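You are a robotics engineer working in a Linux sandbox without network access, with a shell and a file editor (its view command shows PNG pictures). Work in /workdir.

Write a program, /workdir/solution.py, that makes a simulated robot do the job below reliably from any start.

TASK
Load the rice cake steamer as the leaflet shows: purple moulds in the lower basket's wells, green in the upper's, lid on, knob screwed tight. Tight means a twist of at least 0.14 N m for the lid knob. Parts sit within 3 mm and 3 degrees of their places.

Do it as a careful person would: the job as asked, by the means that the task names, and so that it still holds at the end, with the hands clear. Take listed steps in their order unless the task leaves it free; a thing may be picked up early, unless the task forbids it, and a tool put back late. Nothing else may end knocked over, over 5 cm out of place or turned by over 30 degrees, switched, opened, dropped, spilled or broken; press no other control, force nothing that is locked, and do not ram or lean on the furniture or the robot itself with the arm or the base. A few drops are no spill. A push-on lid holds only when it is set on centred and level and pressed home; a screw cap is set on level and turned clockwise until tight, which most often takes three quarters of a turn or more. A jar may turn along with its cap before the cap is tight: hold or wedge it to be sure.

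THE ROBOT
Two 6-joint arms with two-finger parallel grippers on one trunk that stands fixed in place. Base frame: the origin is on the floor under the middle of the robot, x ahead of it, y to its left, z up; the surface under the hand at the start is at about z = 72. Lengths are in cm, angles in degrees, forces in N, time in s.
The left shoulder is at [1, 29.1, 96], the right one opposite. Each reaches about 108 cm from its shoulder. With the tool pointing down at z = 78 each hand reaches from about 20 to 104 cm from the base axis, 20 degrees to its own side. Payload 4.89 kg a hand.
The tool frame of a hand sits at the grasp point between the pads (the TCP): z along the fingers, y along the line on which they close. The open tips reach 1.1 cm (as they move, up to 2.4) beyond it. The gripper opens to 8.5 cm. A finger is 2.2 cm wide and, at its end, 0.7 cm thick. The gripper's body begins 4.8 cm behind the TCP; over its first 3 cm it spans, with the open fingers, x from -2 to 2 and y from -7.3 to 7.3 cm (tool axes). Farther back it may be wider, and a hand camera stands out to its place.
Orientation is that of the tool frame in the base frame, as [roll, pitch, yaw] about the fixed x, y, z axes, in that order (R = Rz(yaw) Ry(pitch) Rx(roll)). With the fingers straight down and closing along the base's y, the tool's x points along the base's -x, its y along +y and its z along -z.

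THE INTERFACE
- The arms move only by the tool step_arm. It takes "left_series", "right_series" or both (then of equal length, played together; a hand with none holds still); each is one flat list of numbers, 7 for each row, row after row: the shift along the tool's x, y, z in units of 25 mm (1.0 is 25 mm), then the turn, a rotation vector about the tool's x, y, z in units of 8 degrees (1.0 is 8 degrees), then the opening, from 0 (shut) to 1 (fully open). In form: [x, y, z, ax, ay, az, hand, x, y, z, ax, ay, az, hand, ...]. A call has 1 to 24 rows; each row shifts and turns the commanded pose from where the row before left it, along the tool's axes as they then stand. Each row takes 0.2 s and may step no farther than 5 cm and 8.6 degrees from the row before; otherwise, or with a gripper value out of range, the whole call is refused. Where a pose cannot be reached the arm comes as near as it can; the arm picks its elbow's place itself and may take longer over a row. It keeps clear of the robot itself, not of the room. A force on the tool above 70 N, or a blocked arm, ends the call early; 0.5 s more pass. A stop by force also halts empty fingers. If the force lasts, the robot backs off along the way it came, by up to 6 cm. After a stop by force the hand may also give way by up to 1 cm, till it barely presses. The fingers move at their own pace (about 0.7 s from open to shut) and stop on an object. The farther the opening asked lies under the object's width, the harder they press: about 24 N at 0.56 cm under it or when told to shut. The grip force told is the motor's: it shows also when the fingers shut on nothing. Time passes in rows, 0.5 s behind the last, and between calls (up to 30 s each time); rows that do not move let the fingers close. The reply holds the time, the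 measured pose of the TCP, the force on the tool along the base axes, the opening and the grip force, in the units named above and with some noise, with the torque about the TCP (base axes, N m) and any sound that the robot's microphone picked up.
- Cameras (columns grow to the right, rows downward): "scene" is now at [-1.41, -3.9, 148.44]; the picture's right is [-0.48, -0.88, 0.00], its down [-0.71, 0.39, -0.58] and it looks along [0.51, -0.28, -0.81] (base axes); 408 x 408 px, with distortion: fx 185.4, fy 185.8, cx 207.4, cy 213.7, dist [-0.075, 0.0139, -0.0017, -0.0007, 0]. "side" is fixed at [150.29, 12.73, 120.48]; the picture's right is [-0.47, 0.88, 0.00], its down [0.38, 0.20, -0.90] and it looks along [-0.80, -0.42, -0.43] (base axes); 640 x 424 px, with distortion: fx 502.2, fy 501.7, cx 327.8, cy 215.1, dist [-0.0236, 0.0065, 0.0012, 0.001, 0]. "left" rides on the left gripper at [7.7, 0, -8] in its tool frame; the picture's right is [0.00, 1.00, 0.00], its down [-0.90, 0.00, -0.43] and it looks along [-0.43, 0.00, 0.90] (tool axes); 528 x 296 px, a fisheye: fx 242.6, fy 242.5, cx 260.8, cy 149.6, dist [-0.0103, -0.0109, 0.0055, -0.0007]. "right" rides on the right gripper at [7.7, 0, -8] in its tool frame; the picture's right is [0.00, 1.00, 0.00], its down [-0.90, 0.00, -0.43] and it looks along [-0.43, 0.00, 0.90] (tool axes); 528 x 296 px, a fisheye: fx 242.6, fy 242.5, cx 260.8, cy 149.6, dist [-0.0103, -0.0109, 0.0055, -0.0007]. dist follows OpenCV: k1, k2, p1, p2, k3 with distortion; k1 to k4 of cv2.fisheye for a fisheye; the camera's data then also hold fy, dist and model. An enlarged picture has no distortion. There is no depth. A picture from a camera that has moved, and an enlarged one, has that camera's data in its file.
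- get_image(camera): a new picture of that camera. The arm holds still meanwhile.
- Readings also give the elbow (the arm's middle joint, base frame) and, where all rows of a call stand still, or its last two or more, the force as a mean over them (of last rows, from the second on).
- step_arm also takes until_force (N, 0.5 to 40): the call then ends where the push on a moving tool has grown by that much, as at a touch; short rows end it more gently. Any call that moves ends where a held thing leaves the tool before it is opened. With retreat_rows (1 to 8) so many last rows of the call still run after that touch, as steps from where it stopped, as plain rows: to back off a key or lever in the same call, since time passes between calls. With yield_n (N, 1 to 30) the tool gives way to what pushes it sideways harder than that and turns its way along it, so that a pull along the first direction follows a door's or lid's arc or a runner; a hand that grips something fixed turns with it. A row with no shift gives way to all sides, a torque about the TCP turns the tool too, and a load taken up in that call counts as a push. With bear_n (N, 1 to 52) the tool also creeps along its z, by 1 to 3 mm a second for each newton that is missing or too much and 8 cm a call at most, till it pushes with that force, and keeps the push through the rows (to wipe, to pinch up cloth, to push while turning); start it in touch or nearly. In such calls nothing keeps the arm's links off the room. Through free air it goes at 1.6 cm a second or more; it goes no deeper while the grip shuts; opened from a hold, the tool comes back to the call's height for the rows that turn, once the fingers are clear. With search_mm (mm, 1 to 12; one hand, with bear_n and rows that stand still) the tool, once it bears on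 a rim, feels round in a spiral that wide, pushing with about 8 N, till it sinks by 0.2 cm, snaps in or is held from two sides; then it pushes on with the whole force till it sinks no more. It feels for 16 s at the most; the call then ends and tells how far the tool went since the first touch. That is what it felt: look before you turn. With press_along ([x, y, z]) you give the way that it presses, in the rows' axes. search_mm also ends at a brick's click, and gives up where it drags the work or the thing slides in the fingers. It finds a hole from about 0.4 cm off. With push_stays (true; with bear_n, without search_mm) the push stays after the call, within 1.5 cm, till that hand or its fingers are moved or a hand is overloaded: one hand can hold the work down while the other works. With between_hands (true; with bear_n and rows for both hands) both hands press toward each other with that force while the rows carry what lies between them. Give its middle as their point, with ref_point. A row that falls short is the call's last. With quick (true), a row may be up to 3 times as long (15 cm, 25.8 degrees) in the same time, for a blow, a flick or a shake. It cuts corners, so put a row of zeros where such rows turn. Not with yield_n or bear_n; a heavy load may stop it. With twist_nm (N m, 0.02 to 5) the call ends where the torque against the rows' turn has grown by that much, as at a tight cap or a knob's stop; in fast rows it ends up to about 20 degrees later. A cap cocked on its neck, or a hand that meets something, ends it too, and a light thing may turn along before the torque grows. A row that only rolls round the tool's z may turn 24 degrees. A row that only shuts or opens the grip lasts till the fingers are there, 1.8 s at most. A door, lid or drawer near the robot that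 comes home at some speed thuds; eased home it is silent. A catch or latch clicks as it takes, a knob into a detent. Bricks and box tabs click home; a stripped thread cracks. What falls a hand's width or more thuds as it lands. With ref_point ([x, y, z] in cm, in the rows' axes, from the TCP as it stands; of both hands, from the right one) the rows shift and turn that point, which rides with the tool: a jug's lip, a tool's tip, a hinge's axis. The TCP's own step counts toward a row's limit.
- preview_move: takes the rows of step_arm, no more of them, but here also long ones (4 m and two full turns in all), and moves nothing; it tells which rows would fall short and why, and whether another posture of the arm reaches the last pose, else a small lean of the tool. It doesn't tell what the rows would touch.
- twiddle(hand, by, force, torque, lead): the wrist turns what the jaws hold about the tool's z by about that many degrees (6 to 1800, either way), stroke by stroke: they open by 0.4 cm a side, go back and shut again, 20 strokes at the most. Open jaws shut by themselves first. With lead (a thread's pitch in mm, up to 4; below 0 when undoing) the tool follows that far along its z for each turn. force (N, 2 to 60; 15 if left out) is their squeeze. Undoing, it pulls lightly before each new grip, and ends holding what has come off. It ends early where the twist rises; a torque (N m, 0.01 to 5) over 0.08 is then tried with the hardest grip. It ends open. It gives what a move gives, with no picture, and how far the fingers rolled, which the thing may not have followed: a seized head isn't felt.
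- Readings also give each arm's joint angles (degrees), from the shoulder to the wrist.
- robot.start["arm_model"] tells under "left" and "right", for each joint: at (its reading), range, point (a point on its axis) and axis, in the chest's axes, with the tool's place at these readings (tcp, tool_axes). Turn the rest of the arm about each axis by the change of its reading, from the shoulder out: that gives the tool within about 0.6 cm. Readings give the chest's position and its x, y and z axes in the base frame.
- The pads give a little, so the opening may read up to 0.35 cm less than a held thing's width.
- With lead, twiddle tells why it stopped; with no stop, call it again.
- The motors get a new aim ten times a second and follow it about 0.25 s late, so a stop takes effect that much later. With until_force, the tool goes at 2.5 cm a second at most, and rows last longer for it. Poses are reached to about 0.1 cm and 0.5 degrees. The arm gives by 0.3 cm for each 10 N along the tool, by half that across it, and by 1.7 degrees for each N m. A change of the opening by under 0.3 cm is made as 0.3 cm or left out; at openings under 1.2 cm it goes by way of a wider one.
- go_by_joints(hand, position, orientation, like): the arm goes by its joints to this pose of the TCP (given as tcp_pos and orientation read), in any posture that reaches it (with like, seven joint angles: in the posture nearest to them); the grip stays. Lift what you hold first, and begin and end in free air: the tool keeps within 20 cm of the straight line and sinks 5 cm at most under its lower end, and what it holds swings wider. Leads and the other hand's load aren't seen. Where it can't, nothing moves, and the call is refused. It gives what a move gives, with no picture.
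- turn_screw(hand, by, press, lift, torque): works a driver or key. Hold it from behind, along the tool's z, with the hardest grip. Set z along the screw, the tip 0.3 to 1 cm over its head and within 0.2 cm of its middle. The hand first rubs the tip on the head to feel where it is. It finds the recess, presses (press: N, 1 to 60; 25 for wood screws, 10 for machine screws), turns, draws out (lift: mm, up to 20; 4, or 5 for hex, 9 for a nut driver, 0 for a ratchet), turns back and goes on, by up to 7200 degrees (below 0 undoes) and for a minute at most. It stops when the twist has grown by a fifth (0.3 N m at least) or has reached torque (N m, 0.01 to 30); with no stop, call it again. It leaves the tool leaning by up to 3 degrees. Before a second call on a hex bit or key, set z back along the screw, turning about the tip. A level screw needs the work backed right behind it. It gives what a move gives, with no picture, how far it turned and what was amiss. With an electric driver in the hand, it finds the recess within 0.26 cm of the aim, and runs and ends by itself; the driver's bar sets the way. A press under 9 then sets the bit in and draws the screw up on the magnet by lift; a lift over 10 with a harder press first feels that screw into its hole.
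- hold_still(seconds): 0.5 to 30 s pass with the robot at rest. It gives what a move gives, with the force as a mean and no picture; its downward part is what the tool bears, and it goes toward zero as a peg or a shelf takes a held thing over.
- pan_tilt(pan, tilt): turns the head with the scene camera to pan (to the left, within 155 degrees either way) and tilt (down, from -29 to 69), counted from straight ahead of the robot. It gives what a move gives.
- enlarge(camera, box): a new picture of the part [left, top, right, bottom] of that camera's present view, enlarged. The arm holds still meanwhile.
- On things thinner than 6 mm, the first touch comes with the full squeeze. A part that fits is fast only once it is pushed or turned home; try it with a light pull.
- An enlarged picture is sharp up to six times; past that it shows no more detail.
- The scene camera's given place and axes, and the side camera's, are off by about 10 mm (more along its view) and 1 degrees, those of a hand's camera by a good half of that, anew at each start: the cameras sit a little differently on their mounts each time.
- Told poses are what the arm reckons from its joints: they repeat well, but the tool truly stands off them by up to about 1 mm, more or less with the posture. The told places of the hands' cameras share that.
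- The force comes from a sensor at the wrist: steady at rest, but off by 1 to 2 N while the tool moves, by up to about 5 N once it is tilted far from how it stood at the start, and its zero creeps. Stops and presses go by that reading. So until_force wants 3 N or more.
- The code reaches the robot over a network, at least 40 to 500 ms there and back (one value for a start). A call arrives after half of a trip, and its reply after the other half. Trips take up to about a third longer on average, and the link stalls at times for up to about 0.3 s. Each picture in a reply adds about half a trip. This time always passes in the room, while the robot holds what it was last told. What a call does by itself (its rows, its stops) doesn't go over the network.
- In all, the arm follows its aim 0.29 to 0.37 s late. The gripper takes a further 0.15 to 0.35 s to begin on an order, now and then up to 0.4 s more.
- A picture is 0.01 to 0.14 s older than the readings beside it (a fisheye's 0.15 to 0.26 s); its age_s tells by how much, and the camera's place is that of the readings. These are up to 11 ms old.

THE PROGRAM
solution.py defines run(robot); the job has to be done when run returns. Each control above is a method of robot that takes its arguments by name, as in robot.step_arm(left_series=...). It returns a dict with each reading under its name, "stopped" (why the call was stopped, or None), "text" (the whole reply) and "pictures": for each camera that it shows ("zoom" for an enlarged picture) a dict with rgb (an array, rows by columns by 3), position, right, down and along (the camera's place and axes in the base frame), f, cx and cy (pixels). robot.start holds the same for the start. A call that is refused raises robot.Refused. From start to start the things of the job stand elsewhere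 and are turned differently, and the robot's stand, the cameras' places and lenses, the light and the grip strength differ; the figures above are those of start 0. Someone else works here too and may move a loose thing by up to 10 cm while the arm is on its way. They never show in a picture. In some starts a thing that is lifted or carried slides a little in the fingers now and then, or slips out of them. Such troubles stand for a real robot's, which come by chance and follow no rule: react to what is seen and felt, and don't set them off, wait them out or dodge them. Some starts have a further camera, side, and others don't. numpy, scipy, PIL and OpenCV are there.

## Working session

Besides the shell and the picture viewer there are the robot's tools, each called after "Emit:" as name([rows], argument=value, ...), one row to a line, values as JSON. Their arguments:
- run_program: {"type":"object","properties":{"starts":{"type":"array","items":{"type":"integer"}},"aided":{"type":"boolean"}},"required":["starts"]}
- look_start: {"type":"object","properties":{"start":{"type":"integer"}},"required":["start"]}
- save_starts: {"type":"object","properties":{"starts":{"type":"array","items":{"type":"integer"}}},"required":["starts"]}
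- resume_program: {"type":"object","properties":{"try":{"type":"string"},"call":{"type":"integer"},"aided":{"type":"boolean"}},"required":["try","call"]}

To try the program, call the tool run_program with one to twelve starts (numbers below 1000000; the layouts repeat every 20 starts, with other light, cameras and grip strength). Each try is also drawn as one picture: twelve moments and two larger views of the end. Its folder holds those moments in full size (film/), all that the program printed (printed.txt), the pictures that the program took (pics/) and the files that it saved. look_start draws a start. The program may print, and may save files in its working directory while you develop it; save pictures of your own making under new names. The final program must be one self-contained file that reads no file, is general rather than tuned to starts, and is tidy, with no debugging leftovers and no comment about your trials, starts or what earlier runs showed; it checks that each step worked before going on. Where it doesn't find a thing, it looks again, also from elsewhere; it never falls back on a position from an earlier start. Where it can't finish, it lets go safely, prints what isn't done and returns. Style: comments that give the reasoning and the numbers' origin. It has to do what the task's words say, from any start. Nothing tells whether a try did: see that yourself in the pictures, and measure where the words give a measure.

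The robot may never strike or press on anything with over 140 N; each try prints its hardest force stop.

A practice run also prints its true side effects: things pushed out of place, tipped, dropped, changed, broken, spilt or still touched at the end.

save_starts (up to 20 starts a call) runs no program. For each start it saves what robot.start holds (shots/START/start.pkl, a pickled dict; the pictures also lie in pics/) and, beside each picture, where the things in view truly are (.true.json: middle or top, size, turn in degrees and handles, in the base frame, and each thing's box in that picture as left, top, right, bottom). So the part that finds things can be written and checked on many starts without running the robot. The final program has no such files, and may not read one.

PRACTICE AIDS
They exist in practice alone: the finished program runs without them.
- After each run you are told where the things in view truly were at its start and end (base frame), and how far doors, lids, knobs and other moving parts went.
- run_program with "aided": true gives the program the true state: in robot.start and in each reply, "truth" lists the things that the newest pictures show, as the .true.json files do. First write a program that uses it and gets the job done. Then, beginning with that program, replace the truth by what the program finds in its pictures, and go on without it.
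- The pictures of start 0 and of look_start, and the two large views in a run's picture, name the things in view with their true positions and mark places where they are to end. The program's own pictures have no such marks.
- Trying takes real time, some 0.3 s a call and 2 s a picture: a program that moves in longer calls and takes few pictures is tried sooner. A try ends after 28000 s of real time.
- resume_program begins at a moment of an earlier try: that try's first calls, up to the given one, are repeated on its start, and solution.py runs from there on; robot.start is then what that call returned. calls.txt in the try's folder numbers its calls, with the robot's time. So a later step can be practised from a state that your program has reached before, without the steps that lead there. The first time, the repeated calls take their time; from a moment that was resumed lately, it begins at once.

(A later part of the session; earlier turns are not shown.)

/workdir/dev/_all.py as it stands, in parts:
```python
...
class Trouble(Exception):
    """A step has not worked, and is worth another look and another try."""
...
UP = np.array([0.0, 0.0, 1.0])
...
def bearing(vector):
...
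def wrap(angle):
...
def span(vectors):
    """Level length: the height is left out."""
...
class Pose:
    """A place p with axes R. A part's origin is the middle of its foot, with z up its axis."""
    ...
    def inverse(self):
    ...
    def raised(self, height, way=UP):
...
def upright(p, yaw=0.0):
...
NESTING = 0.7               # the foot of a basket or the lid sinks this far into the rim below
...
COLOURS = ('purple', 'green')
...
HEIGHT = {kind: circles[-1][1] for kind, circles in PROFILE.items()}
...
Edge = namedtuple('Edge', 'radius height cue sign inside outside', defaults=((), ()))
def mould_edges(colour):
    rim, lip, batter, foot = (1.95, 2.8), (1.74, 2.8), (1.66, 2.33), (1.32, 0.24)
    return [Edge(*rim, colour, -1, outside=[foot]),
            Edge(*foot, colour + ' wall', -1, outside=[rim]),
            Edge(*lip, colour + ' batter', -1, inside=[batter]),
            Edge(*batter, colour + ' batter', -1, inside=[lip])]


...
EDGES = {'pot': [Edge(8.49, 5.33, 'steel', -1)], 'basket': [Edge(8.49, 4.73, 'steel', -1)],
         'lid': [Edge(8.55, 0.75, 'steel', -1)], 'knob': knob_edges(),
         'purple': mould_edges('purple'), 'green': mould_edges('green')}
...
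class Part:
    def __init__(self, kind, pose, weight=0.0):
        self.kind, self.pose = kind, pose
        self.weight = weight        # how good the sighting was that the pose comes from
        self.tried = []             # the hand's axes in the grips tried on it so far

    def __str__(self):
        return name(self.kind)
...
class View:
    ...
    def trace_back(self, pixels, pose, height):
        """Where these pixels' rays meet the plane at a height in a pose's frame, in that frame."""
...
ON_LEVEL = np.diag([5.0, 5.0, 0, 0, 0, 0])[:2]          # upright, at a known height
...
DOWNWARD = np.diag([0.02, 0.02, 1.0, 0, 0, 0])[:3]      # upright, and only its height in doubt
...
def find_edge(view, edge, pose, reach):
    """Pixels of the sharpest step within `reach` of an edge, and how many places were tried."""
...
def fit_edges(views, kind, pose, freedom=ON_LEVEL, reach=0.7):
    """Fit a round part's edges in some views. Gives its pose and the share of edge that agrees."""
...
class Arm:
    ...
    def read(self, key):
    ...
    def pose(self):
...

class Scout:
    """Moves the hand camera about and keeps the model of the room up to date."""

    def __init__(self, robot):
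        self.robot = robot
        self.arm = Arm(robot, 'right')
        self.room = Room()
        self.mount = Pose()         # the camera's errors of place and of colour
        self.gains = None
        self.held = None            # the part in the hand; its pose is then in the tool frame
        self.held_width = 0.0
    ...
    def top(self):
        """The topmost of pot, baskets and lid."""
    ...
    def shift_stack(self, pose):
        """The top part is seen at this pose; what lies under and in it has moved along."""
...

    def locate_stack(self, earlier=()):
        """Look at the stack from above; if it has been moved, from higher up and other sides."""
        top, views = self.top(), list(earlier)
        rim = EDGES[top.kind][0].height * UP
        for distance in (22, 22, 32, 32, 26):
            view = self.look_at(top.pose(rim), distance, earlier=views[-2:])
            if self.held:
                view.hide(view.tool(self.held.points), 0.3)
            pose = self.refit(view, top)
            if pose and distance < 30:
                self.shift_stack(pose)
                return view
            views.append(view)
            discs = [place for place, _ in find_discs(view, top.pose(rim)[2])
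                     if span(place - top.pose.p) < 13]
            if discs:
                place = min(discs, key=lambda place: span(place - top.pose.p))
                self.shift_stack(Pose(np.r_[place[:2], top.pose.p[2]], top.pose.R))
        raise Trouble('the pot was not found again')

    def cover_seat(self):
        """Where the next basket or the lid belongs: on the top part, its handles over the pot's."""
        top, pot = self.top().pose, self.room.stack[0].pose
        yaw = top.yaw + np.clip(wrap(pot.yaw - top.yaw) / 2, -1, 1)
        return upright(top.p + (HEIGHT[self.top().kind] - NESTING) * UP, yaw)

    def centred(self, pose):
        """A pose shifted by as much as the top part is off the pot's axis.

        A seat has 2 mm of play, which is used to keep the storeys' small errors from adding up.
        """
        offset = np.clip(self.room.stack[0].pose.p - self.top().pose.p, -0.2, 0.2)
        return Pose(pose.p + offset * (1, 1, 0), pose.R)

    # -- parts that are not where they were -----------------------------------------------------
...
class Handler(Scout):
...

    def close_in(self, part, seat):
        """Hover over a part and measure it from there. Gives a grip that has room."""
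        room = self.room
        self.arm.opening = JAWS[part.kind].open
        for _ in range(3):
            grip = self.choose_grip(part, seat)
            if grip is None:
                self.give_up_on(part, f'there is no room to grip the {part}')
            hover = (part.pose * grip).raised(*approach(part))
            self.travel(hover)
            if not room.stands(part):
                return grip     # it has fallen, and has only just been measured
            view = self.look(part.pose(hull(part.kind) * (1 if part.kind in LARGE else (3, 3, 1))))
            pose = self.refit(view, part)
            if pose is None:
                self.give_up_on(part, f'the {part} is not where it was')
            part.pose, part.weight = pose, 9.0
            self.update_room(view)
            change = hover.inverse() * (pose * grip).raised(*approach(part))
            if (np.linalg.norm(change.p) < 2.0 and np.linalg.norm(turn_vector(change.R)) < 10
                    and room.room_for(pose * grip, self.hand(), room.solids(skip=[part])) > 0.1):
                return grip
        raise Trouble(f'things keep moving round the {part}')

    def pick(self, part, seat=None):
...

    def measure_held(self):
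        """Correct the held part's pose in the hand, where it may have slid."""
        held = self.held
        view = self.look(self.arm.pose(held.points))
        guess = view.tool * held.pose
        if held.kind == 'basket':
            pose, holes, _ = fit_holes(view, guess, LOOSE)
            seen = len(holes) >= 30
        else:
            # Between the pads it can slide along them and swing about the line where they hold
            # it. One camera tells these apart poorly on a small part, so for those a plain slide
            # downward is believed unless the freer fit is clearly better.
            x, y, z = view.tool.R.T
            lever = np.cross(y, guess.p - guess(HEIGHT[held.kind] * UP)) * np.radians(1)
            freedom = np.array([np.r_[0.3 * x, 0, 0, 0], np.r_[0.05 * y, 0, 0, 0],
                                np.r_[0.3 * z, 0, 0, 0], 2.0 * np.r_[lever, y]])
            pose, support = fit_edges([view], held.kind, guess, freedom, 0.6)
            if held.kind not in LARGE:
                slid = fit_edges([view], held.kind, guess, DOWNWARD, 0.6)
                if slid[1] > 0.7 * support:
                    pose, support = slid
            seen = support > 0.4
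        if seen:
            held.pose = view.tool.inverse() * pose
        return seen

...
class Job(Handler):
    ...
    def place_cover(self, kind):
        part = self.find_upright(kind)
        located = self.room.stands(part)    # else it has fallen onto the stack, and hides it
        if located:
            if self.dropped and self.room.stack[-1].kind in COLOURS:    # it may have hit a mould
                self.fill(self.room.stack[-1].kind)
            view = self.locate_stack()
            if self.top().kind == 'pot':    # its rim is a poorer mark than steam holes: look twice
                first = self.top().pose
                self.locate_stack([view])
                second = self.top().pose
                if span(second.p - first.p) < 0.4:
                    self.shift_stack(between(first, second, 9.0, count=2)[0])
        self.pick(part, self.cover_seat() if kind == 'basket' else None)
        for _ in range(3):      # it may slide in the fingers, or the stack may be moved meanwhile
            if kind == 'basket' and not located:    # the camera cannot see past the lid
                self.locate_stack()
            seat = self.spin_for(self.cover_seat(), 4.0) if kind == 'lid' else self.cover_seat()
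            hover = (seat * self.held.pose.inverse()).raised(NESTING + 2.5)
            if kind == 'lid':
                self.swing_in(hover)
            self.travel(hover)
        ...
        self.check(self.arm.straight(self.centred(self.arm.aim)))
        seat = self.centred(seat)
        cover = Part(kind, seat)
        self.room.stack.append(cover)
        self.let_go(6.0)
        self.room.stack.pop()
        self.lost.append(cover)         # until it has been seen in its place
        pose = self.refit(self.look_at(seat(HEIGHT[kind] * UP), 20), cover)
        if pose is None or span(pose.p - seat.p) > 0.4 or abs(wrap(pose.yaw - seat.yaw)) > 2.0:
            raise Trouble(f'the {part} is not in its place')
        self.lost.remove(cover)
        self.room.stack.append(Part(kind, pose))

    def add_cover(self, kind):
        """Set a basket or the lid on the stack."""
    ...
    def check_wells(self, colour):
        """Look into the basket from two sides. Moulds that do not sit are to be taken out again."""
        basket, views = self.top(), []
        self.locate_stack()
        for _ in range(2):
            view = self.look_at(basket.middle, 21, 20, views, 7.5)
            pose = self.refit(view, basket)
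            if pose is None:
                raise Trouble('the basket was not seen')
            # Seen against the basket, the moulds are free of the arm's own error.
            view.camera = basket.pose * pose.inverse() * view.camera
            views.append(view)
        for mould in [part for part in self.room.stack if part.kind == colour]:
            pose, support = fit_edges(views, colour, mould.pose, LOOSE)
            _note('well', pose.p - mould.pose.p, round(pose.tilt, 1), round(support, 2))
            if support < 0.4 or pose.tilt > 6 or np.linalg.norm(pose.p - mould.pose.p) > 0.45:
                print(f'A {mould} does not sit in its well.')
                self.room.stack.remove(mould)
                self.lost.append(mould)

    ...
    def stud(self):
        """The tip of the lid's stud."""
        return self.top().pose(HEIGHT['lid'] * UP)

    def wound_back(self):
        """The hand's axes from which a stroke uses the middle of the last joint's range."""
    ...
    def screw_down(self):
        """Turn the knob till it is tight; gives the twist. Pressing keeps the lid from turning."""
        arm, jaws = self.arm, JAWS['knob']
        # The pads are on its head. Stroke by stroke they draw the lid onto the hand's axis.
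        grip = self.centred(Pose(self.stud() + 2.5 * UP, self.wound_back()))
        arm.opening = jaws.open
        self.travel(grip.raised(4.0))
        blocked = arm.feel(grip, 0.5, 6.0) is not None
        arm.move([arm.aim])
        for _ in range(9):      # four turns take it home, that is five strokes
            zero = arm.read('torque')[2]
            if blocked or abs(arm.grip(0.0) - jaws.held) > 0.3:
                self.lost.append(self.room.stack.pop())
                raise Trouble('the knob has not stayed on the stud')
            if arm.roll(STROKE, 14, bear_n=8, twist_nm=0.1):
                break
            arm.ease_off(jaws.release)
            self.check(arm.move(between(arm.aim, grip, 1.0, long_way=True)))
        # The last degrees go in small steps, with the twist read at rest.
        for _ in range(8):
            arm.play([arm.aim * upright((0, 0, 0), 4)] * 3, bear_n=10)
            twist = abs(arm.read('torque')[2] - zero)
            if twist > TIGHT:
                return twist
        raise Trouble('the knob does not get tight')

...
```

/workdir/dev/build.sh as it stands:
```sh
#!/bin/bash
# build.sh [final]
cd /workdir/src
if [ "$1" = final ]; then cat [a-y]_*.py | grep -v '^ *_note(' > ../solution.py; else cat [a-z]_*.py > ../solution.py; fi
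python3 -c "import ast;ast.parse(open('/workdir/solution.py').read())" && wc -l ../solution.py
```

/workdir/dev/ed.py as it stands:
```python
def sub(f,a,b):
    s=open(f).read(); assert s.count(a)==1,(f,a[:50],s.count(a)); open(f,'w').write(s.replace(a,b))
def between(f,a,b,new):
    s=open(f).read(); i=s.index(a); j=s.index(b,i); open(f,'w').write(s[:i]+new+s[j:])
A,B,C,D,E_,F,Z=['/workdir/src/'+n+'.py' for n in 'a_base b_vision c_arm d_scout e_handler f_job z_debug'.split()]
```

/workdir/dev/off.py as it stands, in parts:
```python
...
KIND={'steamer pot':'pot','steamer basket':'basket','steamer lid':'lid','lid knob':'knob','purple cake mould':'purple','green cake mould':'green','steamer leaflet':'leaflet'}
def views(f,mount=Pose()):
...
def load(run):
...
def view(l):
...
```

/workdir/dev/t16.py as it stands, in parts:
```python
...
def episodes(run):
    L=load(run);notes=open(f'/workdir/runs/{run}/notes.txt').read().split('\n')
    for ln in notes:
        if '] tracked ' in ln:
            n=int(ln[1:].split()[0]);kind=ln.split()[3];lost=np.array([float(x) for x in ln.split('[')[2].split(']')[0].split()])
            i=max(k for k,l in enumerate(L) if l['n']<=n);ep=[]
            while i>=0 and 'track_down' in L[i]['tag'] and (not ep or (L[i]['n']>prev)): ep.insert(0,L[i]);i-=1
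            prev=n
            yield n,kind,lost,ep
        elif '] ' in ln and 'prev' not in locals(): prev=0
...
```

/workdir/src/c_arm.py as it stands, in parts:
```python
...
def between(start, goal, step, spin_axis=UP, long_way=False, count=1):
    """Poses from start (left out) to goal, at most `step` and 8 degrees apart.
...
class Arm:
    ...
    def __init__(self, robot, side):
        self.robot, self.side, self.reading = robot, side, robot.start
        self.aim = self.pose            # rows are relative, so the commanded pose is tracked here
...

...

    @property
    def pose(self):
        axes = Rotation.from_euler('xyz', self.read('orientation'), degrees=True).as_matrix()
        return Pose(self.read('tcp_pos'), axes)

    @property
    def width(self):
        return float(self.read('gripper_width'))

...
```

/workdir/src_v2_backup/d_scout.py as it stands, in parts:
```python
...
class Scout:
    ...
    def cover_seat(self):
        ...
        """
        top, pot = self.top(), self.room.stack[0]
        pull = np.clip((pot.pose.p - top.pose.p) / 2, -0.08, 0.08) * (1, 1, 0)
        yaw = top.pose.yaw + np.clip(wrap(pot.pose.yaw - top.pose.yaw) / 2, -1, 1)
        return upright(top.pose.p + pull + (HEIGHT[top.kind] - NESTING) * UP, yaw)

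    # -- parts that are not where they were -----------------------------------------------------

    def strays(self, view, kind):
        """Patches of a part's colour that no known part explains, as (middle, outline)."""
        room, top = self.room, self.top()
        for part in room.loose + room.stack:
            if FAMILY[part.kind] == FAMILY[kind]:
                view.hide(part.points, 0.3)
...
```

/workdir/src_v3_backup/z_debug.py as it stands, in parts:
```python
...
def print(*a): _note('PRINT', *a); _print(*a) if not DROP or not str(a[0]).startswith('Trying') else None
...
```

```bash
cd /workdir/dev; cat > edgecal.py <<'E'
from off import *
import re,collections
from multiprocessing import Pool
np.set_printoptions(precision=3)
def one(run):
    try: log=load(run)
    except Exception as e: return []
    V=lambda s:np.array([float(x) for x in s.split()])
    errs=[V(m) for m in re.findall(r'refit basket err \[(.*?)\]',open(f'/workdir/runs/{run}/notes.txt').read())]
    if len(errs)<15: return []
    common=np.median(errs,axis=0);out=[]
    for l in log:
        if not l['truth']: continue
        T=[t for t in l['truth'] if KIND.get(t['name']) in COLOURS and t['tilt']<=1]
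        if not T: continue
        tool=Pose(l['p'],l['R'])
        if l['tag'].endswith('close_in'):
            T=[t for t in T if span(np.array(t['centre'])-tool.p)<1];tag='pick'
        elif l['tag'].endswith('measure_held') and l['held'][0] in COLOURS:
            T=[t for t in T if np.linalg.norm(np.array(t['centre'])-tool.p)<3.5];tag='held'
        elif l['tag']=='persist/check_wells':
            z=max(t['centre'][2] for t in T);T=[t for t in T if z-t['centre'][2]<.3 and z>77][:2];tag='well'
        else: continue
        if not T: continue
        v=view(l)
        for t in T:
            kind=KIND[t['name']];pose=Pose(np.array(t['centre'])-1.4*UP+common)
            s=v.camera.p-pose(2.8*UP);u=s*(1,1,0)/span(s);tan=span(s)/s[2]
            for i,e in enumerate(EDGES[kind]):
                px,n=find_edge(v,e,pose,.25)
                if len(px)<8: continue
                q=v.trace_back(px,pose,e.height);res=span(q)-e.radius;c=(q*(1,1,0))@u/span(q)
                out+= [(tag,i,tan,cc,rr) for cc,rr in zip(c,res)]
    return out
runs=[d.split('/')[-1] for p in sys.argv[1:] for d in sorted(glob.glob(f'/workdir/runs/{p}_start*'))]
R=[x for o in Pool(4).map(one,runs) for x in o]
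D=collections.defaultdict(list)
for tag,i,*x in R: D[i,tag].append(x)
for k in sorted(D):
    a=np.array(D[k]);b=[np.median(a[(a[:,1]>=lo)&(a[:,1]<lo+.5),2]) if ((a[:,1]>=lo)&(a[:,1]<lo+.5)).sum()>30 else np.nan for lo in (-1,-.5,0,.5)]
    A=np.c_[np.ones(len(a)),a[:,0]*a[:,1]];s=least_squares(lambda x:A@x-a[:,2],[0,0],loss='soft_l1',f_scale=.07).x
    print(['rim','foot','lip','batter'][k[0]],k[1],len(a),'tan',a[:,0].mean().round(2),'far..near',np.array(b),'dr',s[0].round(3),'dh',(-s[1]).round(3))
E
nproc; time python3 edgecal.py 039 041 2>&1 | grep -v Warn
```

```text
2
rim held 5726 tan 0.87 far..near [-0.108    nan    nan  0.099] dr 0.0 dh -0.142
rim pick 15301 tan 0.45 far..near [-0.034 -0.023 -0.009  0.013] dr -0.012 dh -0.062
rim well 13228 tan 0.33 far..near [-0.037 -0.029 -0.019 -0.002] dr -0.019 dh -0.079
foot held 8761 tan 0.89 far..near [0.066 0.182 0.072 0.089] dr 0.077 dh -0.019
foot pick 4742 tan 0.46 far..near [   nan    nan -0.038 -0.078] dr 0.279 dh 0.896
foot well 2225 tan 0.48 far..near [   nan    nan  0.083 -0.041] dr 0.321 dh 0.957
lip held 4685 tan 0.87 far..near [  nan   nan   nan 0.084] dr 0.034 dh -0.067
lip pick 5119 tan 0.45 far..near [  nan   nan   nan 0.036] dr 0.008 dh -0.071
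lip well 2937 tan 0.43 far..near [ nan  nan  nan 0.04] dr -0.023 dh -0.168
batter held 5858 tan 0.87 far..near [-0.115 -0.057    nan    nan] dr -0.025 dh -0.126
batter pick 12752 tan 0.45 far..near [-0.028 -0.012  0.016  0.023] dr 0.004 dh -0.085
batter well 11827 tan 0.31 far..near [-0.016 -0.004  0.013  0.006] dr 0.004 dh -0.082
real	0m8.369s
user	0m13.723s
sys	0m0.979s
```

```bash
cd /workdir/dev; cat > edgecal2.py <<'E'
from off import *
import _all,re,collections
from multiprocessing import Pool
np.set_printoptions(precision=3)
def edges(colour,rim,lip,batter,foot):
    return [Edge(*rim, colour, -1, outside=[foot]),Edge(*foot, colour + ' wall', -1, outside=[rim]),
            Edge(*lip, colour + ' batter', -1, inside=[batter]),Edge(*batter, colour + ' batter', -1, inside=[lip])]
SETS={'old':((1.95,2.8),(1.74,2.8),(1.66,2.33),(1.32,.24)),
 'a':((1.94,2.72),(1.74,2.72),(1.66,2.25),(1.32,.24)),
 'b':((1.94,2.72),(1.74,2.72),(1.66,2.25),(1.37,.24)),
 'c':((1.94,2.70),(1.74,2.70),(1.66,2.23),(1.37,.24))}
def one(run):
    try: log=load(run)
    except Exception as e: return []
    V=lambda s:np.array([float(x) for x in s.split()])
    errs=[V(m) for m in re.findall(r'refit basket err \[(.*?)\]',open(f'/workdir/runs/{run}/notes.txt').read())]
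    if len(errs)<15: return []
    common=np.median(errs,axis=0);out=[];pick={}
    for l in log:
        if not l['truth']: continue
        T=[t for t in l['truth'] if KIND.get(t['name']) in COLOURS and t['tilt']<=1]
        tool=Pose(l['p'],l['R'])
        if l['tag'].endswith('close_in'):
            T=[t for t in T if span(np.array(t['centre'])-tool.p)<1];tag='pick'
        elif l['tag'].endswith('measure_held') and l['held'][0] in COLOURS:
            T=[t for t in T if np.linalg.norm(np.array(t['centre'])-tool.p)<3.5];tag='held'
        else: continue
        if not T: continue
        v=view(l);t=T[0];kind=KIND[t['name']];true=np.array(t['centre'])-1.4*UP+common
        for k,S in SETS.items():
            _all.EDGES[kind]=edges(kind,*S)
            if tag=='pick':
                pose,s=fit_edges([v],kind,Pose(np.r_[true[:2]+.1,l['table']]),ON_LEVEL,.7);pick[k]=(pose.p-true)@tool.R
            else:
                if k not in pick: continue
                guess=tool*Pose(l['held'][1]+(pick[k]-pick['old'])*(1,0,0),l['held'][2])
                pose,s=fit_edges([v],kind,guess,DOWNWARD,.6)
                out.append((k,'guess',np.r_[(guess.p-true)@tool.R,s]))
            out.append((k,tag,np.r_[(pose.p-true)@tool.R,s]))
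    return out
runs=[d.split('/')[-1] for p in sys.argv[1:] for d in sorted(glob.glob(f'/workdir/runs/{p}_start*'))]
D=collections.defaultdict(list)
for o in Pool(2).map(one,runs):
    for k,tag,x in o: D[tag,k].append(x)
for k in sorted(D):
    a=np.array(D[k]);a=a[np.abs(a[:,:2]).max(1)<.5];print(k,len(a),a.mean(0),a.std(0),a[:,3].min().round(2))
E
time python3 edgecal2.py 039 041 2>&1 | grep -v Warn
```

```text
('guess', 'a') 240 [-0.008 -0.007 -0.009  0.791] [0.057 0.045 0.071 0.093] 0.49
('guess', 'b') 240 [-0.008 -0.007 -0.009  0.821] [0.057 0.045 0.071 0.084] 0.56
('guess', 'c') 240 [-0.018 -0.007 -0.009  0.819] [0.057 0.045 0.071 0.085] 0.55
('guess', 'old') 240 [ 0.033 -0.007 -0.009  0.816] [0.056 0.045 0.071 0.085] 0.57
('held', 'a') 240 [ 0.097  0.004 -0.052  0.791] [0.049 0.039 0.044 0.093] 0.49
('held', 'b') 240 [ 0.052  0.003 -0.009  0.821] [0.045 0.039 0.037 0.084] 0.56
('held', 'c') 240 [ 0.057  0.003 -0.034  0.819] [0.045 0.039 0.037 0.085] 0.55
('held', 'old') 240 [0.072 0.003 0.055 0.816] [0.045 0.039 0.037 0.085] 0.57
('pick', 'a') 246 [-0.008  0.002  0.001  0.902] [0.048 0.044 0.004 0.041] 0.77
('pick', 'b') 246 [-0.007  0.002  0.001  0.879] [0.048 0.044 0.004 0.033] 0.8
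('pick', 'c') 246 [-0.017  0.002  0.001  0.88 ] [0.048 0.044 0.004 0.035] 0.79
('pick', 'old') 246 [0.033 0.002 0.001 0.891] [0.048 0.044 0.005 0.034] 0.8
real	0m27.976s
user	0m50.760s
sys	0m0.556s
```

```bash
cd /workdir/dev; python3 - <<'E'
s=open('edgecal2.py').read()
i=s.index(" 'a':");j=s.index("def one")
s=s[:i]+""" 'd':((1.94,2.72),(1.74,2.72),(1.66,2.25),(1.40,.24)),
 'e':((1.94,2.72),(1.74,2.72),(1.66,2.25),(1.42,.24)),
 'f':((1.95,2.73),(1.74,2.73),(1.66,2.26),(1.39,.17)),
 'g':((1.95,2.73),(1.74,2.73),(1.66,2.26),(1.36,.12))}
"""+s[j:]
open('edgecal2.py','w').write(s)
E
time python3 edgecal2.py 039 041 2>&1 | grep -v Warn; sed -n '/^def adjust/,/^def find_edge/p' ../src/b_vision.py
```

```text
('guess', 'd') 240 [-0.007 -0.007 -0.009  0.81 ] [0.057 0.045 0.071 0.08 ] 0.57
('guess', 'e') 240 [-0.007 -0.007 -0.009  0.773] [0.057 0.045 0.071 0.077] 0.47
('guess', 'f') 240 [ 0.    -0.007 -0.009  0.8  ] [0.057 0.045 0.071 0.088] 0.48
('guess', 'g') 240 [ 0.    -0.007 -0.009  0.82 ] [0.057 0.045 0.071 0.085] 0.48
('guess', 'old') 240 [ 0.033 -0.007 -0.009  0.816] [0.056 0.045 0.071 0.085] 0.57
('held', 'd') 240 [0.025 0.002 0.017 0.81 ] [0.046 0.039 0.039 0.08 ] 0.57
('held', 'e') 240 [0.01  0.002 0.031 0.773] [0.048 0.039 0.042 0.077] 0.47
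('held', 'f') 240 [-0.     0.002  0.056  0.8  ] [0.049 0.039 0.042 0.088] 0.48
('held', 'g') 240 [0.004 0.002 0.052 0.82 ] [0.049 0.039 0.041 0.085] 0.48
('held', 'old') 240 [0.072 0.003 0.055 0.816] [0.045 0.039 0.037 0.085] 0.57
('pick', 'd') 246 [-0.007  0.002  0.001  0.879] [0.048 0.044 0.004 0.032] 0.78
('pick', 'e') 246 [-0.007  0.002  0.001  0.881] [0.048 0.044 0.004 0.033] 0.79
('pick', 'f') 246 [0.001 0.002 0.001 0.885] [0.048 0.044 0.004 0.032] 0.79
('pick', 'g') 246 [0.    0.002 0.001 0.882] [0.048 0.044 0.004 0.032] 0.79
('pick', 'old') 246 [0.033 0.002 0.001 0.891] [0.048 0.044 0.005 0.034] 0.8
def adjust(pose, misfit, freedom, noise):
    """The pose near this one at which misfit(pose) is least; outliers count for little."""
    def terms(x):
        # Outliers are those of the misfit alone: the pull back to the guess is split into 100
        # small terms, each of which stays in the loss's square range.
        return np.r_[misfit(pose.nudged(x @ freedom)) / noise, np.tile(x / 10, 100)]

    x = least_squares(terms, np.zeros(len(freedom)), loss='cauchy', max_nfev=25).x
    return pose.nudged(x @ freedom)


def find_edge(view, edge, pose, reach):
real	0m31.775s
user	0m58.854s
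sys	0m0.526s
```

```bash
cd /workdir/dev; python3 - <<'E'
s=open('edgecal2.py').read()
i=s.index(" 'd':");j=s.index("def one")
s=s[:i]+""" 'g':((1.95,2.73),(1.74,2.73),(1.66,2.26),(1.36,.12)),
 'h':((1.94,2.73),(1.74,2.73),(1.66,2.26),(1.37,.16)),
 'i':((1.94,2.73),(1.74,2.73),(1.66,2.26),(1.35,.12)),
 'j':((1.94,2.73),(1.74,2.73),(1.66,2.26),(1.33,.06))}
"""+s[j:]
s=s.replace("a[:,3].min().round(2)","np.sort(a[:,3])[:6].round(2)")
open('edgecal2.py','w').write(s)
E
time python3 edgecal2.py 038 039 041 2>&1 | grep -v "Warn\|guess"; head -c 1500 t17.py
```

```text
('held', 'g') 351 [-0.001  0.002  0.05   0.823] [0.05  0.042 0.042 0.082] [0.48 0.51 0.54 0.56 0.57 0.61]
('held', 'h') 351 [0.012 0.002 0.033 0.818] [0.049 0.042 0.041 0.082] [0.5  0.51 0.55 0.59 0.61 0.62]
('held', 'i') 351 [0.014 0.002 0.031 0.818] [0.049 0.042 0.041 0.079] [0.54 0.55 0.56 0.6  0.61 0.61]
('held', 'j') 351 [0.01  0.002 0.034 0.811] [0.05  0.042 0.042 0.079] [0.51 0.54 0.57 0.57 0.59 0.6 ]
('held', 'old') 351 [0.067 0.003 0.054 0.819] [0.046 0.041 0.037 0.083] [0.56 0.57 0.58 0.6  0.61 0.62]
('pick', 'g') 359 [-0.001  0.002  0.001  0.883] [0.049 0.044 0.004 0.034] [0.79 0.81 0.81 0.82 0.83 0.83]
('pick', 'h') 359 [-0.003  0.002  0.001  0.88 ] [0.049 0.044 0.004 0.034] [0.79 0.81 0.81 0.81 0.82 0.82]
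('pick', 'i') 359 [-0.003  0.002  0.001  0.88 ] [0.049 0.044 0.004 0.034] [0.79 0.8  0.81 0.82 0.82 0.82]
('pick', 'j') 359 [-0.003  0.002  0.001  0.881] [0.049 0.044 0.004 0.034] [0.79 0.8  0.81 0.81 0.82 0.82]
('pick', 'old') 359 [0.031 0.002 0.    0.893] [0.048 0.044 0.004 0.035] [0.8  0.8  0.81 0.81 0.81 0.81]
from off import *
import _all
_all._note=lambda *a:None
class R: start=pickle.load(open(f'../shots/1/start.pkl','rb'))
def state(run,n):
    l=[l for l in load(run) if l['n']<=n][-1];J=Job(R);room=J.room;room.leaflet=Pose(*l['leaflet']);room.ground=l['ground'];room.table=l['table']
    for k,p,Rm,st in l['parts']: (room.stack if st else room.loose).append(Part(k,Pose(p,Rm)))
    J.arm.aim=Pose(l['p'],l['R']);return J
def leaning_lid(J,az,tilt):
    c=J.top().pose.p;out=heading(az);R_=turn(tilt*heading(az+90));up=R_@(-out)
    rimz=J.top().pose.p[2]+4.8;foot=np.r_[c[:2],72]+out*(8.5+(rimz-72)/np.tan(np.radians(tilt)))
    return Part('lid',Pose(foot+8.3*up,R_))
if __name__=='__main__':
    J=state('022_start8',475)
    for tilt in (58,66,74):
      res=[]
      for az in range(-30,211,20):
        lid=leaning_lid(J,az,tilt);J.room.loose.append(lid);g=J.choose_grip(lid);J.room.loose.pop()
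        res.append((az,g and (round(180-(lid.pose*g).tilt),round(180-g.tilt))))
      print(tilt,res)
    lid=leaning_lid(J,12,73);hand=hand_balls(2.0);S=J.room.solids();print(lid.middle)
    for cost,g,*_ in grips(lid,72):
        t=lid.pose*g
        if 180-t.tilt<30: print(round(cost,1),t.p,t.R[:,2],posture(t) is not None,round(J.room.room_for(t,hand,S),2),round(J.room.room_for(t.raised(*approach(lid)),hand,S),2))
real	0m51.436s
user	1m25.746s
sys	0m0.580s
```

```bash
cd /workdir/dev; cp -r ../src src_v1; python3 - <<'E'
from ed import *
sub(B,"rim, lip, batter, foot = (1.95, 2.8), (1.74, 2.8), (1.66, 2.33), (1.32, 0.24)" if 0 else "",  "") if 0 else None
sub(A,"(1.95, 2.8), (1.74, 2.8), (1.66, 2.33), (1.32, 0.24)","(1.94, 2.73), (1.74, 2.73), (1.66, 2.26), (1.35, 0.12)")
sub(A,"""        self.tried = []             # the hand's axes in the grips tried on it so far
""","""        self.tried = []             # the hand's axes in the grips tried on it so far
        self.sightings = []         # its places as seen while it was the top of the stack
""")
sub(A,"""    @property
    def middle(self):""","""    @property
    def place(self):
        \"\"\"One look is good to 0.5 mm, as the arm's error changes with its posture: the mean.\"\"\"
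        return np.mean(self.sightings or [self.pose.p], axis=0)

    @property
    def middle(self):""")
sub(D,"""    def locate_stack(self, earlier=()):""","""    def sight_top(self, pose):
        \"\"\"Enter a close look at the top part. One that is 4 mm off shows a moved stack.\"\"\"
        change = pose.p - self.top().place
        if span(change) > 0.4:
            for part in self.room.stack:
                part.sightings = [place + change for place in part.sightings]
        self.top().sightings.append(pose.p)
        self.shift_stack(pose)

    def locate_stack(self, earlier=()):""")
sub(D,"""            if pose and distance < 30:
                self.shift_stack(pose)""","""            if pose and distance < 30:
                self.sight_top(pose)""")
sub(D,"""        top, pot = self.top().pose, self.room.stack[0].pose
        yaw = top.yaw + np.clip(wrap(pot.yaw - top.yaw) / 2, -1, 1)
        return upright(top.p + (HEIGHT[self.top().kind] - NESTING) * UP, yaw)

    def centred(self, pose):
        \"\"\"A pose shifted by as much as the top part is off the pot's axis.

        A seat has 2 mm of play, which is used to keep the storeys' small errors from adding up.
        \"\"\"
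        offset = np.clip(self.room.stack[0].pose.p - self.top().pose.p, -0.2, 0.2)
        return Pose(pose.p + offset * (1, 1, 0), pose.R)
""","""        top, pot = self.top(), self.room.stack[0]
        yaw = top.pose.yaw + np.clip(wrap(pot.pose.yaw - top.pose.yaw) / 2, -1, 1)
        return upright(top.place + (HEIGHT[top.kind] - NESTING) * UP, yaw)

    def centred(self, pose, most=0.2):
        \"\"\"A pose shifted by as much as the top part is off the pot's axis.

        Seats and wells have 2 mm of play, which keeps the storeys' small errors from adding up.
        \"\"\"
        offset = (self.room.stack[0].place - self.top().place) * (1, 1, 0)
        return pose.raised(most / max(span(offset), most), offset)
""")
sub(F,"""            view = self.locate_stack()
            if self.top().kind == 'pot':    # its rim is a poorer mark than steam holes: look twice
                first = self.top().pose
                self.locate_stack([view])
                second = self.top().pose
                if span(second.p - first.p) < 0.4:
                    self.shift_stack(between(first, second, 9.0, count=2)[0])
""","""            views = [self.locate_stack()]
            while len(self.top().sightings) < 3:    # the pot's axis is the mark for all the rest
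                views.append(self.locate_stack(views))
""")
sub(F,"""        self.room.stack.append(Part(kind, pose))
""","""        self.room.stack.append(Part(kind, pose))
        self.sight_top(pose)
""")
sub(F,"""            self.shift_stack(pose)
            seat = Pose(basket.pose(well), seat.R)
""","""            self.sight_top(pose)
            seat = self.centred(Pose(basket.pose(well), seat.R), 0.1)
""")
sub(F,"""                raise Trouble('the basket was not seen')
            # Seen against""","""                raise Trouble('the basket was not seen')
            self.sight_top(pose)
            # Seen against""") if 0 else None
sub(F,"""        return self.top().pose(HEIGHT['lid'] * UP)""","""        return self.top().place + HEIGHT['lid'] * UP""")
E
grep -n "count" ../src/*.py | head -20; sed -n '/^def between/,/^class Arm/p' ../src/c_arm.py; sed -n '/^def handle_yaw/,/^def /p' ../src/b_vision.py; grep -n "shift_stack" ../src/*.py
```

```text
../src/a_base.py:118:# The parts. Sizes were measured in calibrated hand-camera pictures and by touch; heights count
../src/b_vision.py:116:    """The mean of an image with NaNs under a kernel at each place, and the share that counted."""
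../src/b_vision.py:137:    """The pose near this one at which misfit(pose) is least; outliers count for little."""
../src/b_vision.py:187:    # Less than half of a circle in view counts as disagreeing.
../src/b_vision.py:279:    # The holes of one view share the arm's own error (0.05 cm), so they count as about ten.
../src/c_arm.py:78:def between(start, goal, step, spin_axis=UP, long_way=False, count=1):
../src/c_arm.py:91:    count = int(np.ceil(max(np.linalg.norm(goal.p - start.p) / step,
../src/c_arm.py:92:                            np.hypot(spin, np.linalg.norm(swing)) / 8, count)))
../src/c_arm.py:95:            for t in np.arange(1, count + 1) / count]
def between(start, goal, step, spin_axis=UP, long_way=False, count=1):
    """Poses from start (left out) to goal, at most `step` and 8 degrees apart.

    The turn is split into a spin about an axis of the tool frame and the least swing of that
    axis, so that a held part whose own axis it is stays level.
    """
    before, after = start.R @ spin_axis, goal.R @ spin_axis
    normal = np.cross(before, after)
    sine = np.linalg.norm(normal)
    swing = normal / max(sine, 1e-9) * np.degrees(np.arctan2(sine, before @ after))
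    spin = turn_vector(start.R.T @ turn(-swing) @ goal.R) @ spin_axis
    if long_way:
        spin -= np.copysign(360.0, spin)
    count = int(np.ceil(max(np.linalg.norm(goal.p - start.p) / step,
                            np.hypot(spin, np.linalg.norm(swing)) / 8, count)))
    return [Pose(start.p + t * (goal.p - start.p),
                 turn(t * swing) @ start.R @ turn(t * spin * spin_axis))
            for t in np.arange(1, count + 1) / count]


class Arm:
def handle_yaw(views, pot):
    """The yaw of the line through a pot's handles (within 180 degrees), or None.

    A point belongs to a handle if no view shows the table behind it, at the height of the
    handle's top or of its underside. That carves out the handle's true width from any side.
    """
    angles = np.arange(0, 360, 0.25)
    top = HEIGHT['pot'] - HANDLE_DROP
    circles = pot.p + np.multiply.outer((9.7, 9.85, 10.0), heading(angles))
    rings = [circles + height * UP for height in (top - 0.1, top - HANDLE_THICKNESS + 0.1)]
    grey = np.array([view.sample('is grey', ring).mean(axis=0) for view in views for ring in rings])
    solid = np.fmin.reduce(grey, axis=0)
    half = np.degrees(np.arcsin(HANDLE_WIDTH / 2 / 9.85))
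    off = np.abs(wrap(2 * (angles[:720, None] - angles))) / 2
    pattern = np.where(off < half, 1.0, np.where(off < 2 * half, -1.0, 0.0))
    score = pattern @ np.nan_to_num(solid - 0.5) / np.abs(pattern).sum(axis=1) * 2
    best = angles[score.argmax()]
    if score.max() < 0.6:
        return None
    near = score > score.max() - 0.03       # the middle of the peak, which is flat on top
    return best + np.mean(wrap(2 * (angles[:720][near] - best))) / 2


def ground_grid(view, height, step):
../src/d_scout.py:245:    def shift_stack(self, pose):
../src/d_scout.py:259:        self.shift_stack(pose)
../src/d_scout.py:278:                self.shift_stack(Pose(np.r_[place[:2], top.pose.p[2]], top.pose.R))
../src/z_debug.py:68:        e = _S['rng'].uniform(1, 8) * heading(_S['rng'].uniform(0, 360)); _note('MISPLACED', e); s.shift_stack(s.top().pose.raised(1, e))
```

```bash
cd /workdir/dev; python3 - <<'E'
from ed import *
sub(A,"""        self.sightings = []         # its places as seen while it was the top of the stack
""","""        self.sightings = []         # its poses as seen while it was the top of the stack
""")
sub(A,"""    def place(self):
        \"\"\"One look is good to 0.5 mm, as the arm's error changes with its posture: the mean.\"\"\"
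        return np.mean(self.sightings or [self.pose.p], axis=0)
""","""    def mean_pose(self):
        \"\"\"The arm's error of up to 1 mm changes with its posture, so sightings average it out.\"\"\"
        poses = self.sightings or [self.pose]
        return upright(np.mean([pose.p for pose in poses], axis=0),
                       bearing(sum(pose.R[:, 0] for pose in poses)))
""")
sub(D,"""        \"\"\"Enter a close look at the top part. One that is 4 mm off shows a moved stack.\"\"\"
        change = pose.p - self.top().place
        if span(change) > 0.4:
            for part in self.room.stack:
                part.sightings = [place + change for place in part.sightings]
        self.top().sightings.append(pose.p)
""","""        \"\"\"Enter a close look at the top part. If it differs from the others, all has moved.\"\"\"
        before = self.top().mean_pose
        if not agree(pose, before):
            for part in self.room.stack:
                part.sightings = [pose * before.inverse() * seen for seen in part.sightings]
        self.top().sightings.append(pose)
""")
sub(D,"""        top, pot = self.top(), self.room.stack[0]
        yaw = top.pose.yaw + np.clip(wrap(pot.pose.yaw - top.pose.yaw) / 2, -1, 1)
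        return upright(top.place + (HEIGHT[top.kind] - NESTING) * UP, yaw)
""","""        top, pot = self.top().mean_pose, self.room.stack[0].mean_pose
        yaw = top.yaw + np.clip(wrap(pot.yaw - top.yaw) / 2, -1, 1)
        return upright(top.p + (HEIGHT[self.top().kind] - NESTING) * UP, yaw)
""")
sub(D,"""(self.room.stack[0].place - self.top().place)""","""(self.room.stack[0].mean_pose.p - self.top().mean_pose.p)""")
sub(D,"""

class Scout:""","""

def agree(one, other):
    \"\"\"Are two poses of a large part as close as two looks at it, or a look and its seat, are?\"\"\"
    return span(one.p - other.p) <= 0.4 and abs(wrap(one.yaw - other.yaw)) <= 2.0


class Scout:""")
sub(F,"""        if pose is None or span(pose.p - seat.p) > 0.4 or abs(wrap(pose.yaw - seat.yaw)) > 2.0:
""","""        if pose is None or not agree(pose, seat):
""")
sub(F,"""        return self.top().place + HEIGHT['lid'] * UP""","""        return self.top().pose(HEIGHT['lid'] * UP)""")
sub(F,"""        grip = self.centred(Pose(self.stud() + 2.5 * UP, self.wound_back()))
""","""        head = self.top().mean_pose((HEIGHT['lid'] + 2.5) * UP)
        grip = self.centred(Pose(head, self.wound_back()))
""")
sub(C,"long_way=False, count=1):","long_way=False):")
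sub(C,"np.linalg.norm(swing)) / 8, count)))","np.linalg.norm(swing)) / 8, 1)))")
E
diff -r src_v1 ../src; bash build.sh; python3 lint.py
```

```text
diff -r src_v1/a_base.py ../src/a_base.py
164c164
<     rim, lip, batter, foot = (1.95, 2.8), (1.74, 2.8), (1.66, 2.33), (1.32, 0.24)
---
>     rim, lip, batter, foot = (1.94, 2.73), (1.74, 2.73), (1.66, 2.26), (1.35, 0.12)
204a205
>         self.sightings = []         # its poses as seen while it was the top of the stack
207a209,215
> 
>     @property
>     def mean_pose(self):
>         """The arm's error of up to 1 mm changes with its posture, so sightings average it out."""
>         poses = self.sightings or [self.pose]
>         return upright(np.mean([pose.p for pose in poses], axis=0),
>                        bearing(sum(pose.R[:, 0] for pose in poses)))
diff -r src_v1/c_arm.py ../src/c_arm.py
78c78
< def between(start, goal, step, spin_axis=UP, long_way=False, count=1):
---
> def between(start, goal, step, spin_axis=UP, long_way=False):
92c92
<                             np.hypot(spin, np.linalg.norm(swing)) / 8, count)))
---
>                             np.hypot(spin, np.linalg.norm(swing)) / 8, 1)))
diff -r src_v1/d_scout.py ../src/d_scout.py
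11a12,16
> def agree(one, other):
>     """Are two poses of a large part as close as two looks at it, or a look and its seat, are?"""
>     return span(one.p - other.p) <= 0.4 and abs(wrap(one.yaw - other.yaw)) <= 2.0
> 
> 
251a257,265
>     def sight_top(self, pose):
>         """Enter a close look at the top part. If it differs from the others, all has moved."""
>         before = self.top().mean_pose
>         if not agree(pose, before):
>             for part in self.room.stack:
>                 part.sightings = [pose * before.inverse() * seen for seen in part.sightings]
>         self.top().sightings.append(pose)
>         self.shift_stack(pose)
> 
262c276
<                 self.shift_stack(pose)
---
>                 self.sight_top(pose)
274c288
<         top, pot = self.top().pose, self.room.stack[0].pose
---
>         top, pot = self.top().mean_pose, self.room.stack[0].mean_pose
278c292
<     def centred(self, pose):
---
>     def centred(self, pose, most=0.2):
281c295
<         A seat has 2 mm of play, which is used to keep the storeys' small errors from adding up.
---
>         Seats and wells have 2 mm of play, which keeps the storeys' small errors from adding up.
283,284c297,298
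<         offset = np.clip(self.room.stack[0].pose.p - self.top().pose.p, -0.2, 0.2)
<         return Pose(pose.p + offset * (1, 1, 0), pose.R)
---
>         offset = (self.room.stack[0].mean_pose.p - self.top().mean_pose.p) * (1, 1, 0)
>         return pose.raised(most / max(span(offset), most), offset)
diff -r src_v1/f_job.py ../src/f_job.py
62,68c62,64
<             view = self.locate_stack()
<             if self.top().kind == 'pot':    # its rim is a poorer mark than steam holes: look twice
<                 first = self.top().pose
<                 self.locate_stack([view])
<                 second = self.top().pose
<                 if span(second.p - first.p) < 0.4:
<                     self.shift_stack(between(first, second, 9.0, count=2)[0])
---
>             views = [self.locate_stack()]
>             while len(self.top().sightings) < 3:    # the pot's axis is the mark for all the rest
>                 views.append(self.locate_stack(views))
92c88
<         if pose is None or span(pose.p - seat.p) > 0.4 or abs(wrap(pose.yaw - seat.yaw)) > 2.0:
---
>         if pose is None or not agree(pose, seat):
95a92
>         self.sight_top(pose)
113,114c110,111
<             self.shift_stack(pose)
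<             seat = Pose(basket.pose(well), seat.R)
---
>             self.sight_top(pose)
>             seat = self.centred(Pose(basket.pose(well), seat.R), 0.1)
195c192,193
<         grip = self.centred(Pose(self.stud() + 2.5 * UP, self.wound_back()))
---
>         head = self.top().mean_pose((HEIGHT['lid'] + 2.5) * UP)
>         grip = self.centred(Pose(head, self.wound_back()))
2142 ../solution.py
unused top ['sys', 'os']
Trouble unused methods []
Failure unused methods []
Pose unused methods []
Part unused methods []
View unused methods []
Arm unused methods []
Room unused methods []
Scout unused methods []
Handler unused methods []
Job unused methods []
_Spy unused methods []
unread attrs set()
_wrap unused set() shadows {'name'}
_look unused {'a'} shadows set()
_after_pick unused {'r'} shadows set()
__getattr__ unused set() shadows {'name'}
undefined set()
```

```bash
cd /workdir/dev; python3 - <<'E'
from ed import *
sub(Z,"s.shift_stack(s.top().pose.raised(1, e))","s.sight_top(s.top().pose.raised(1, e))")
E
bash build.sh
```

```text
2142 ../solution.py
```

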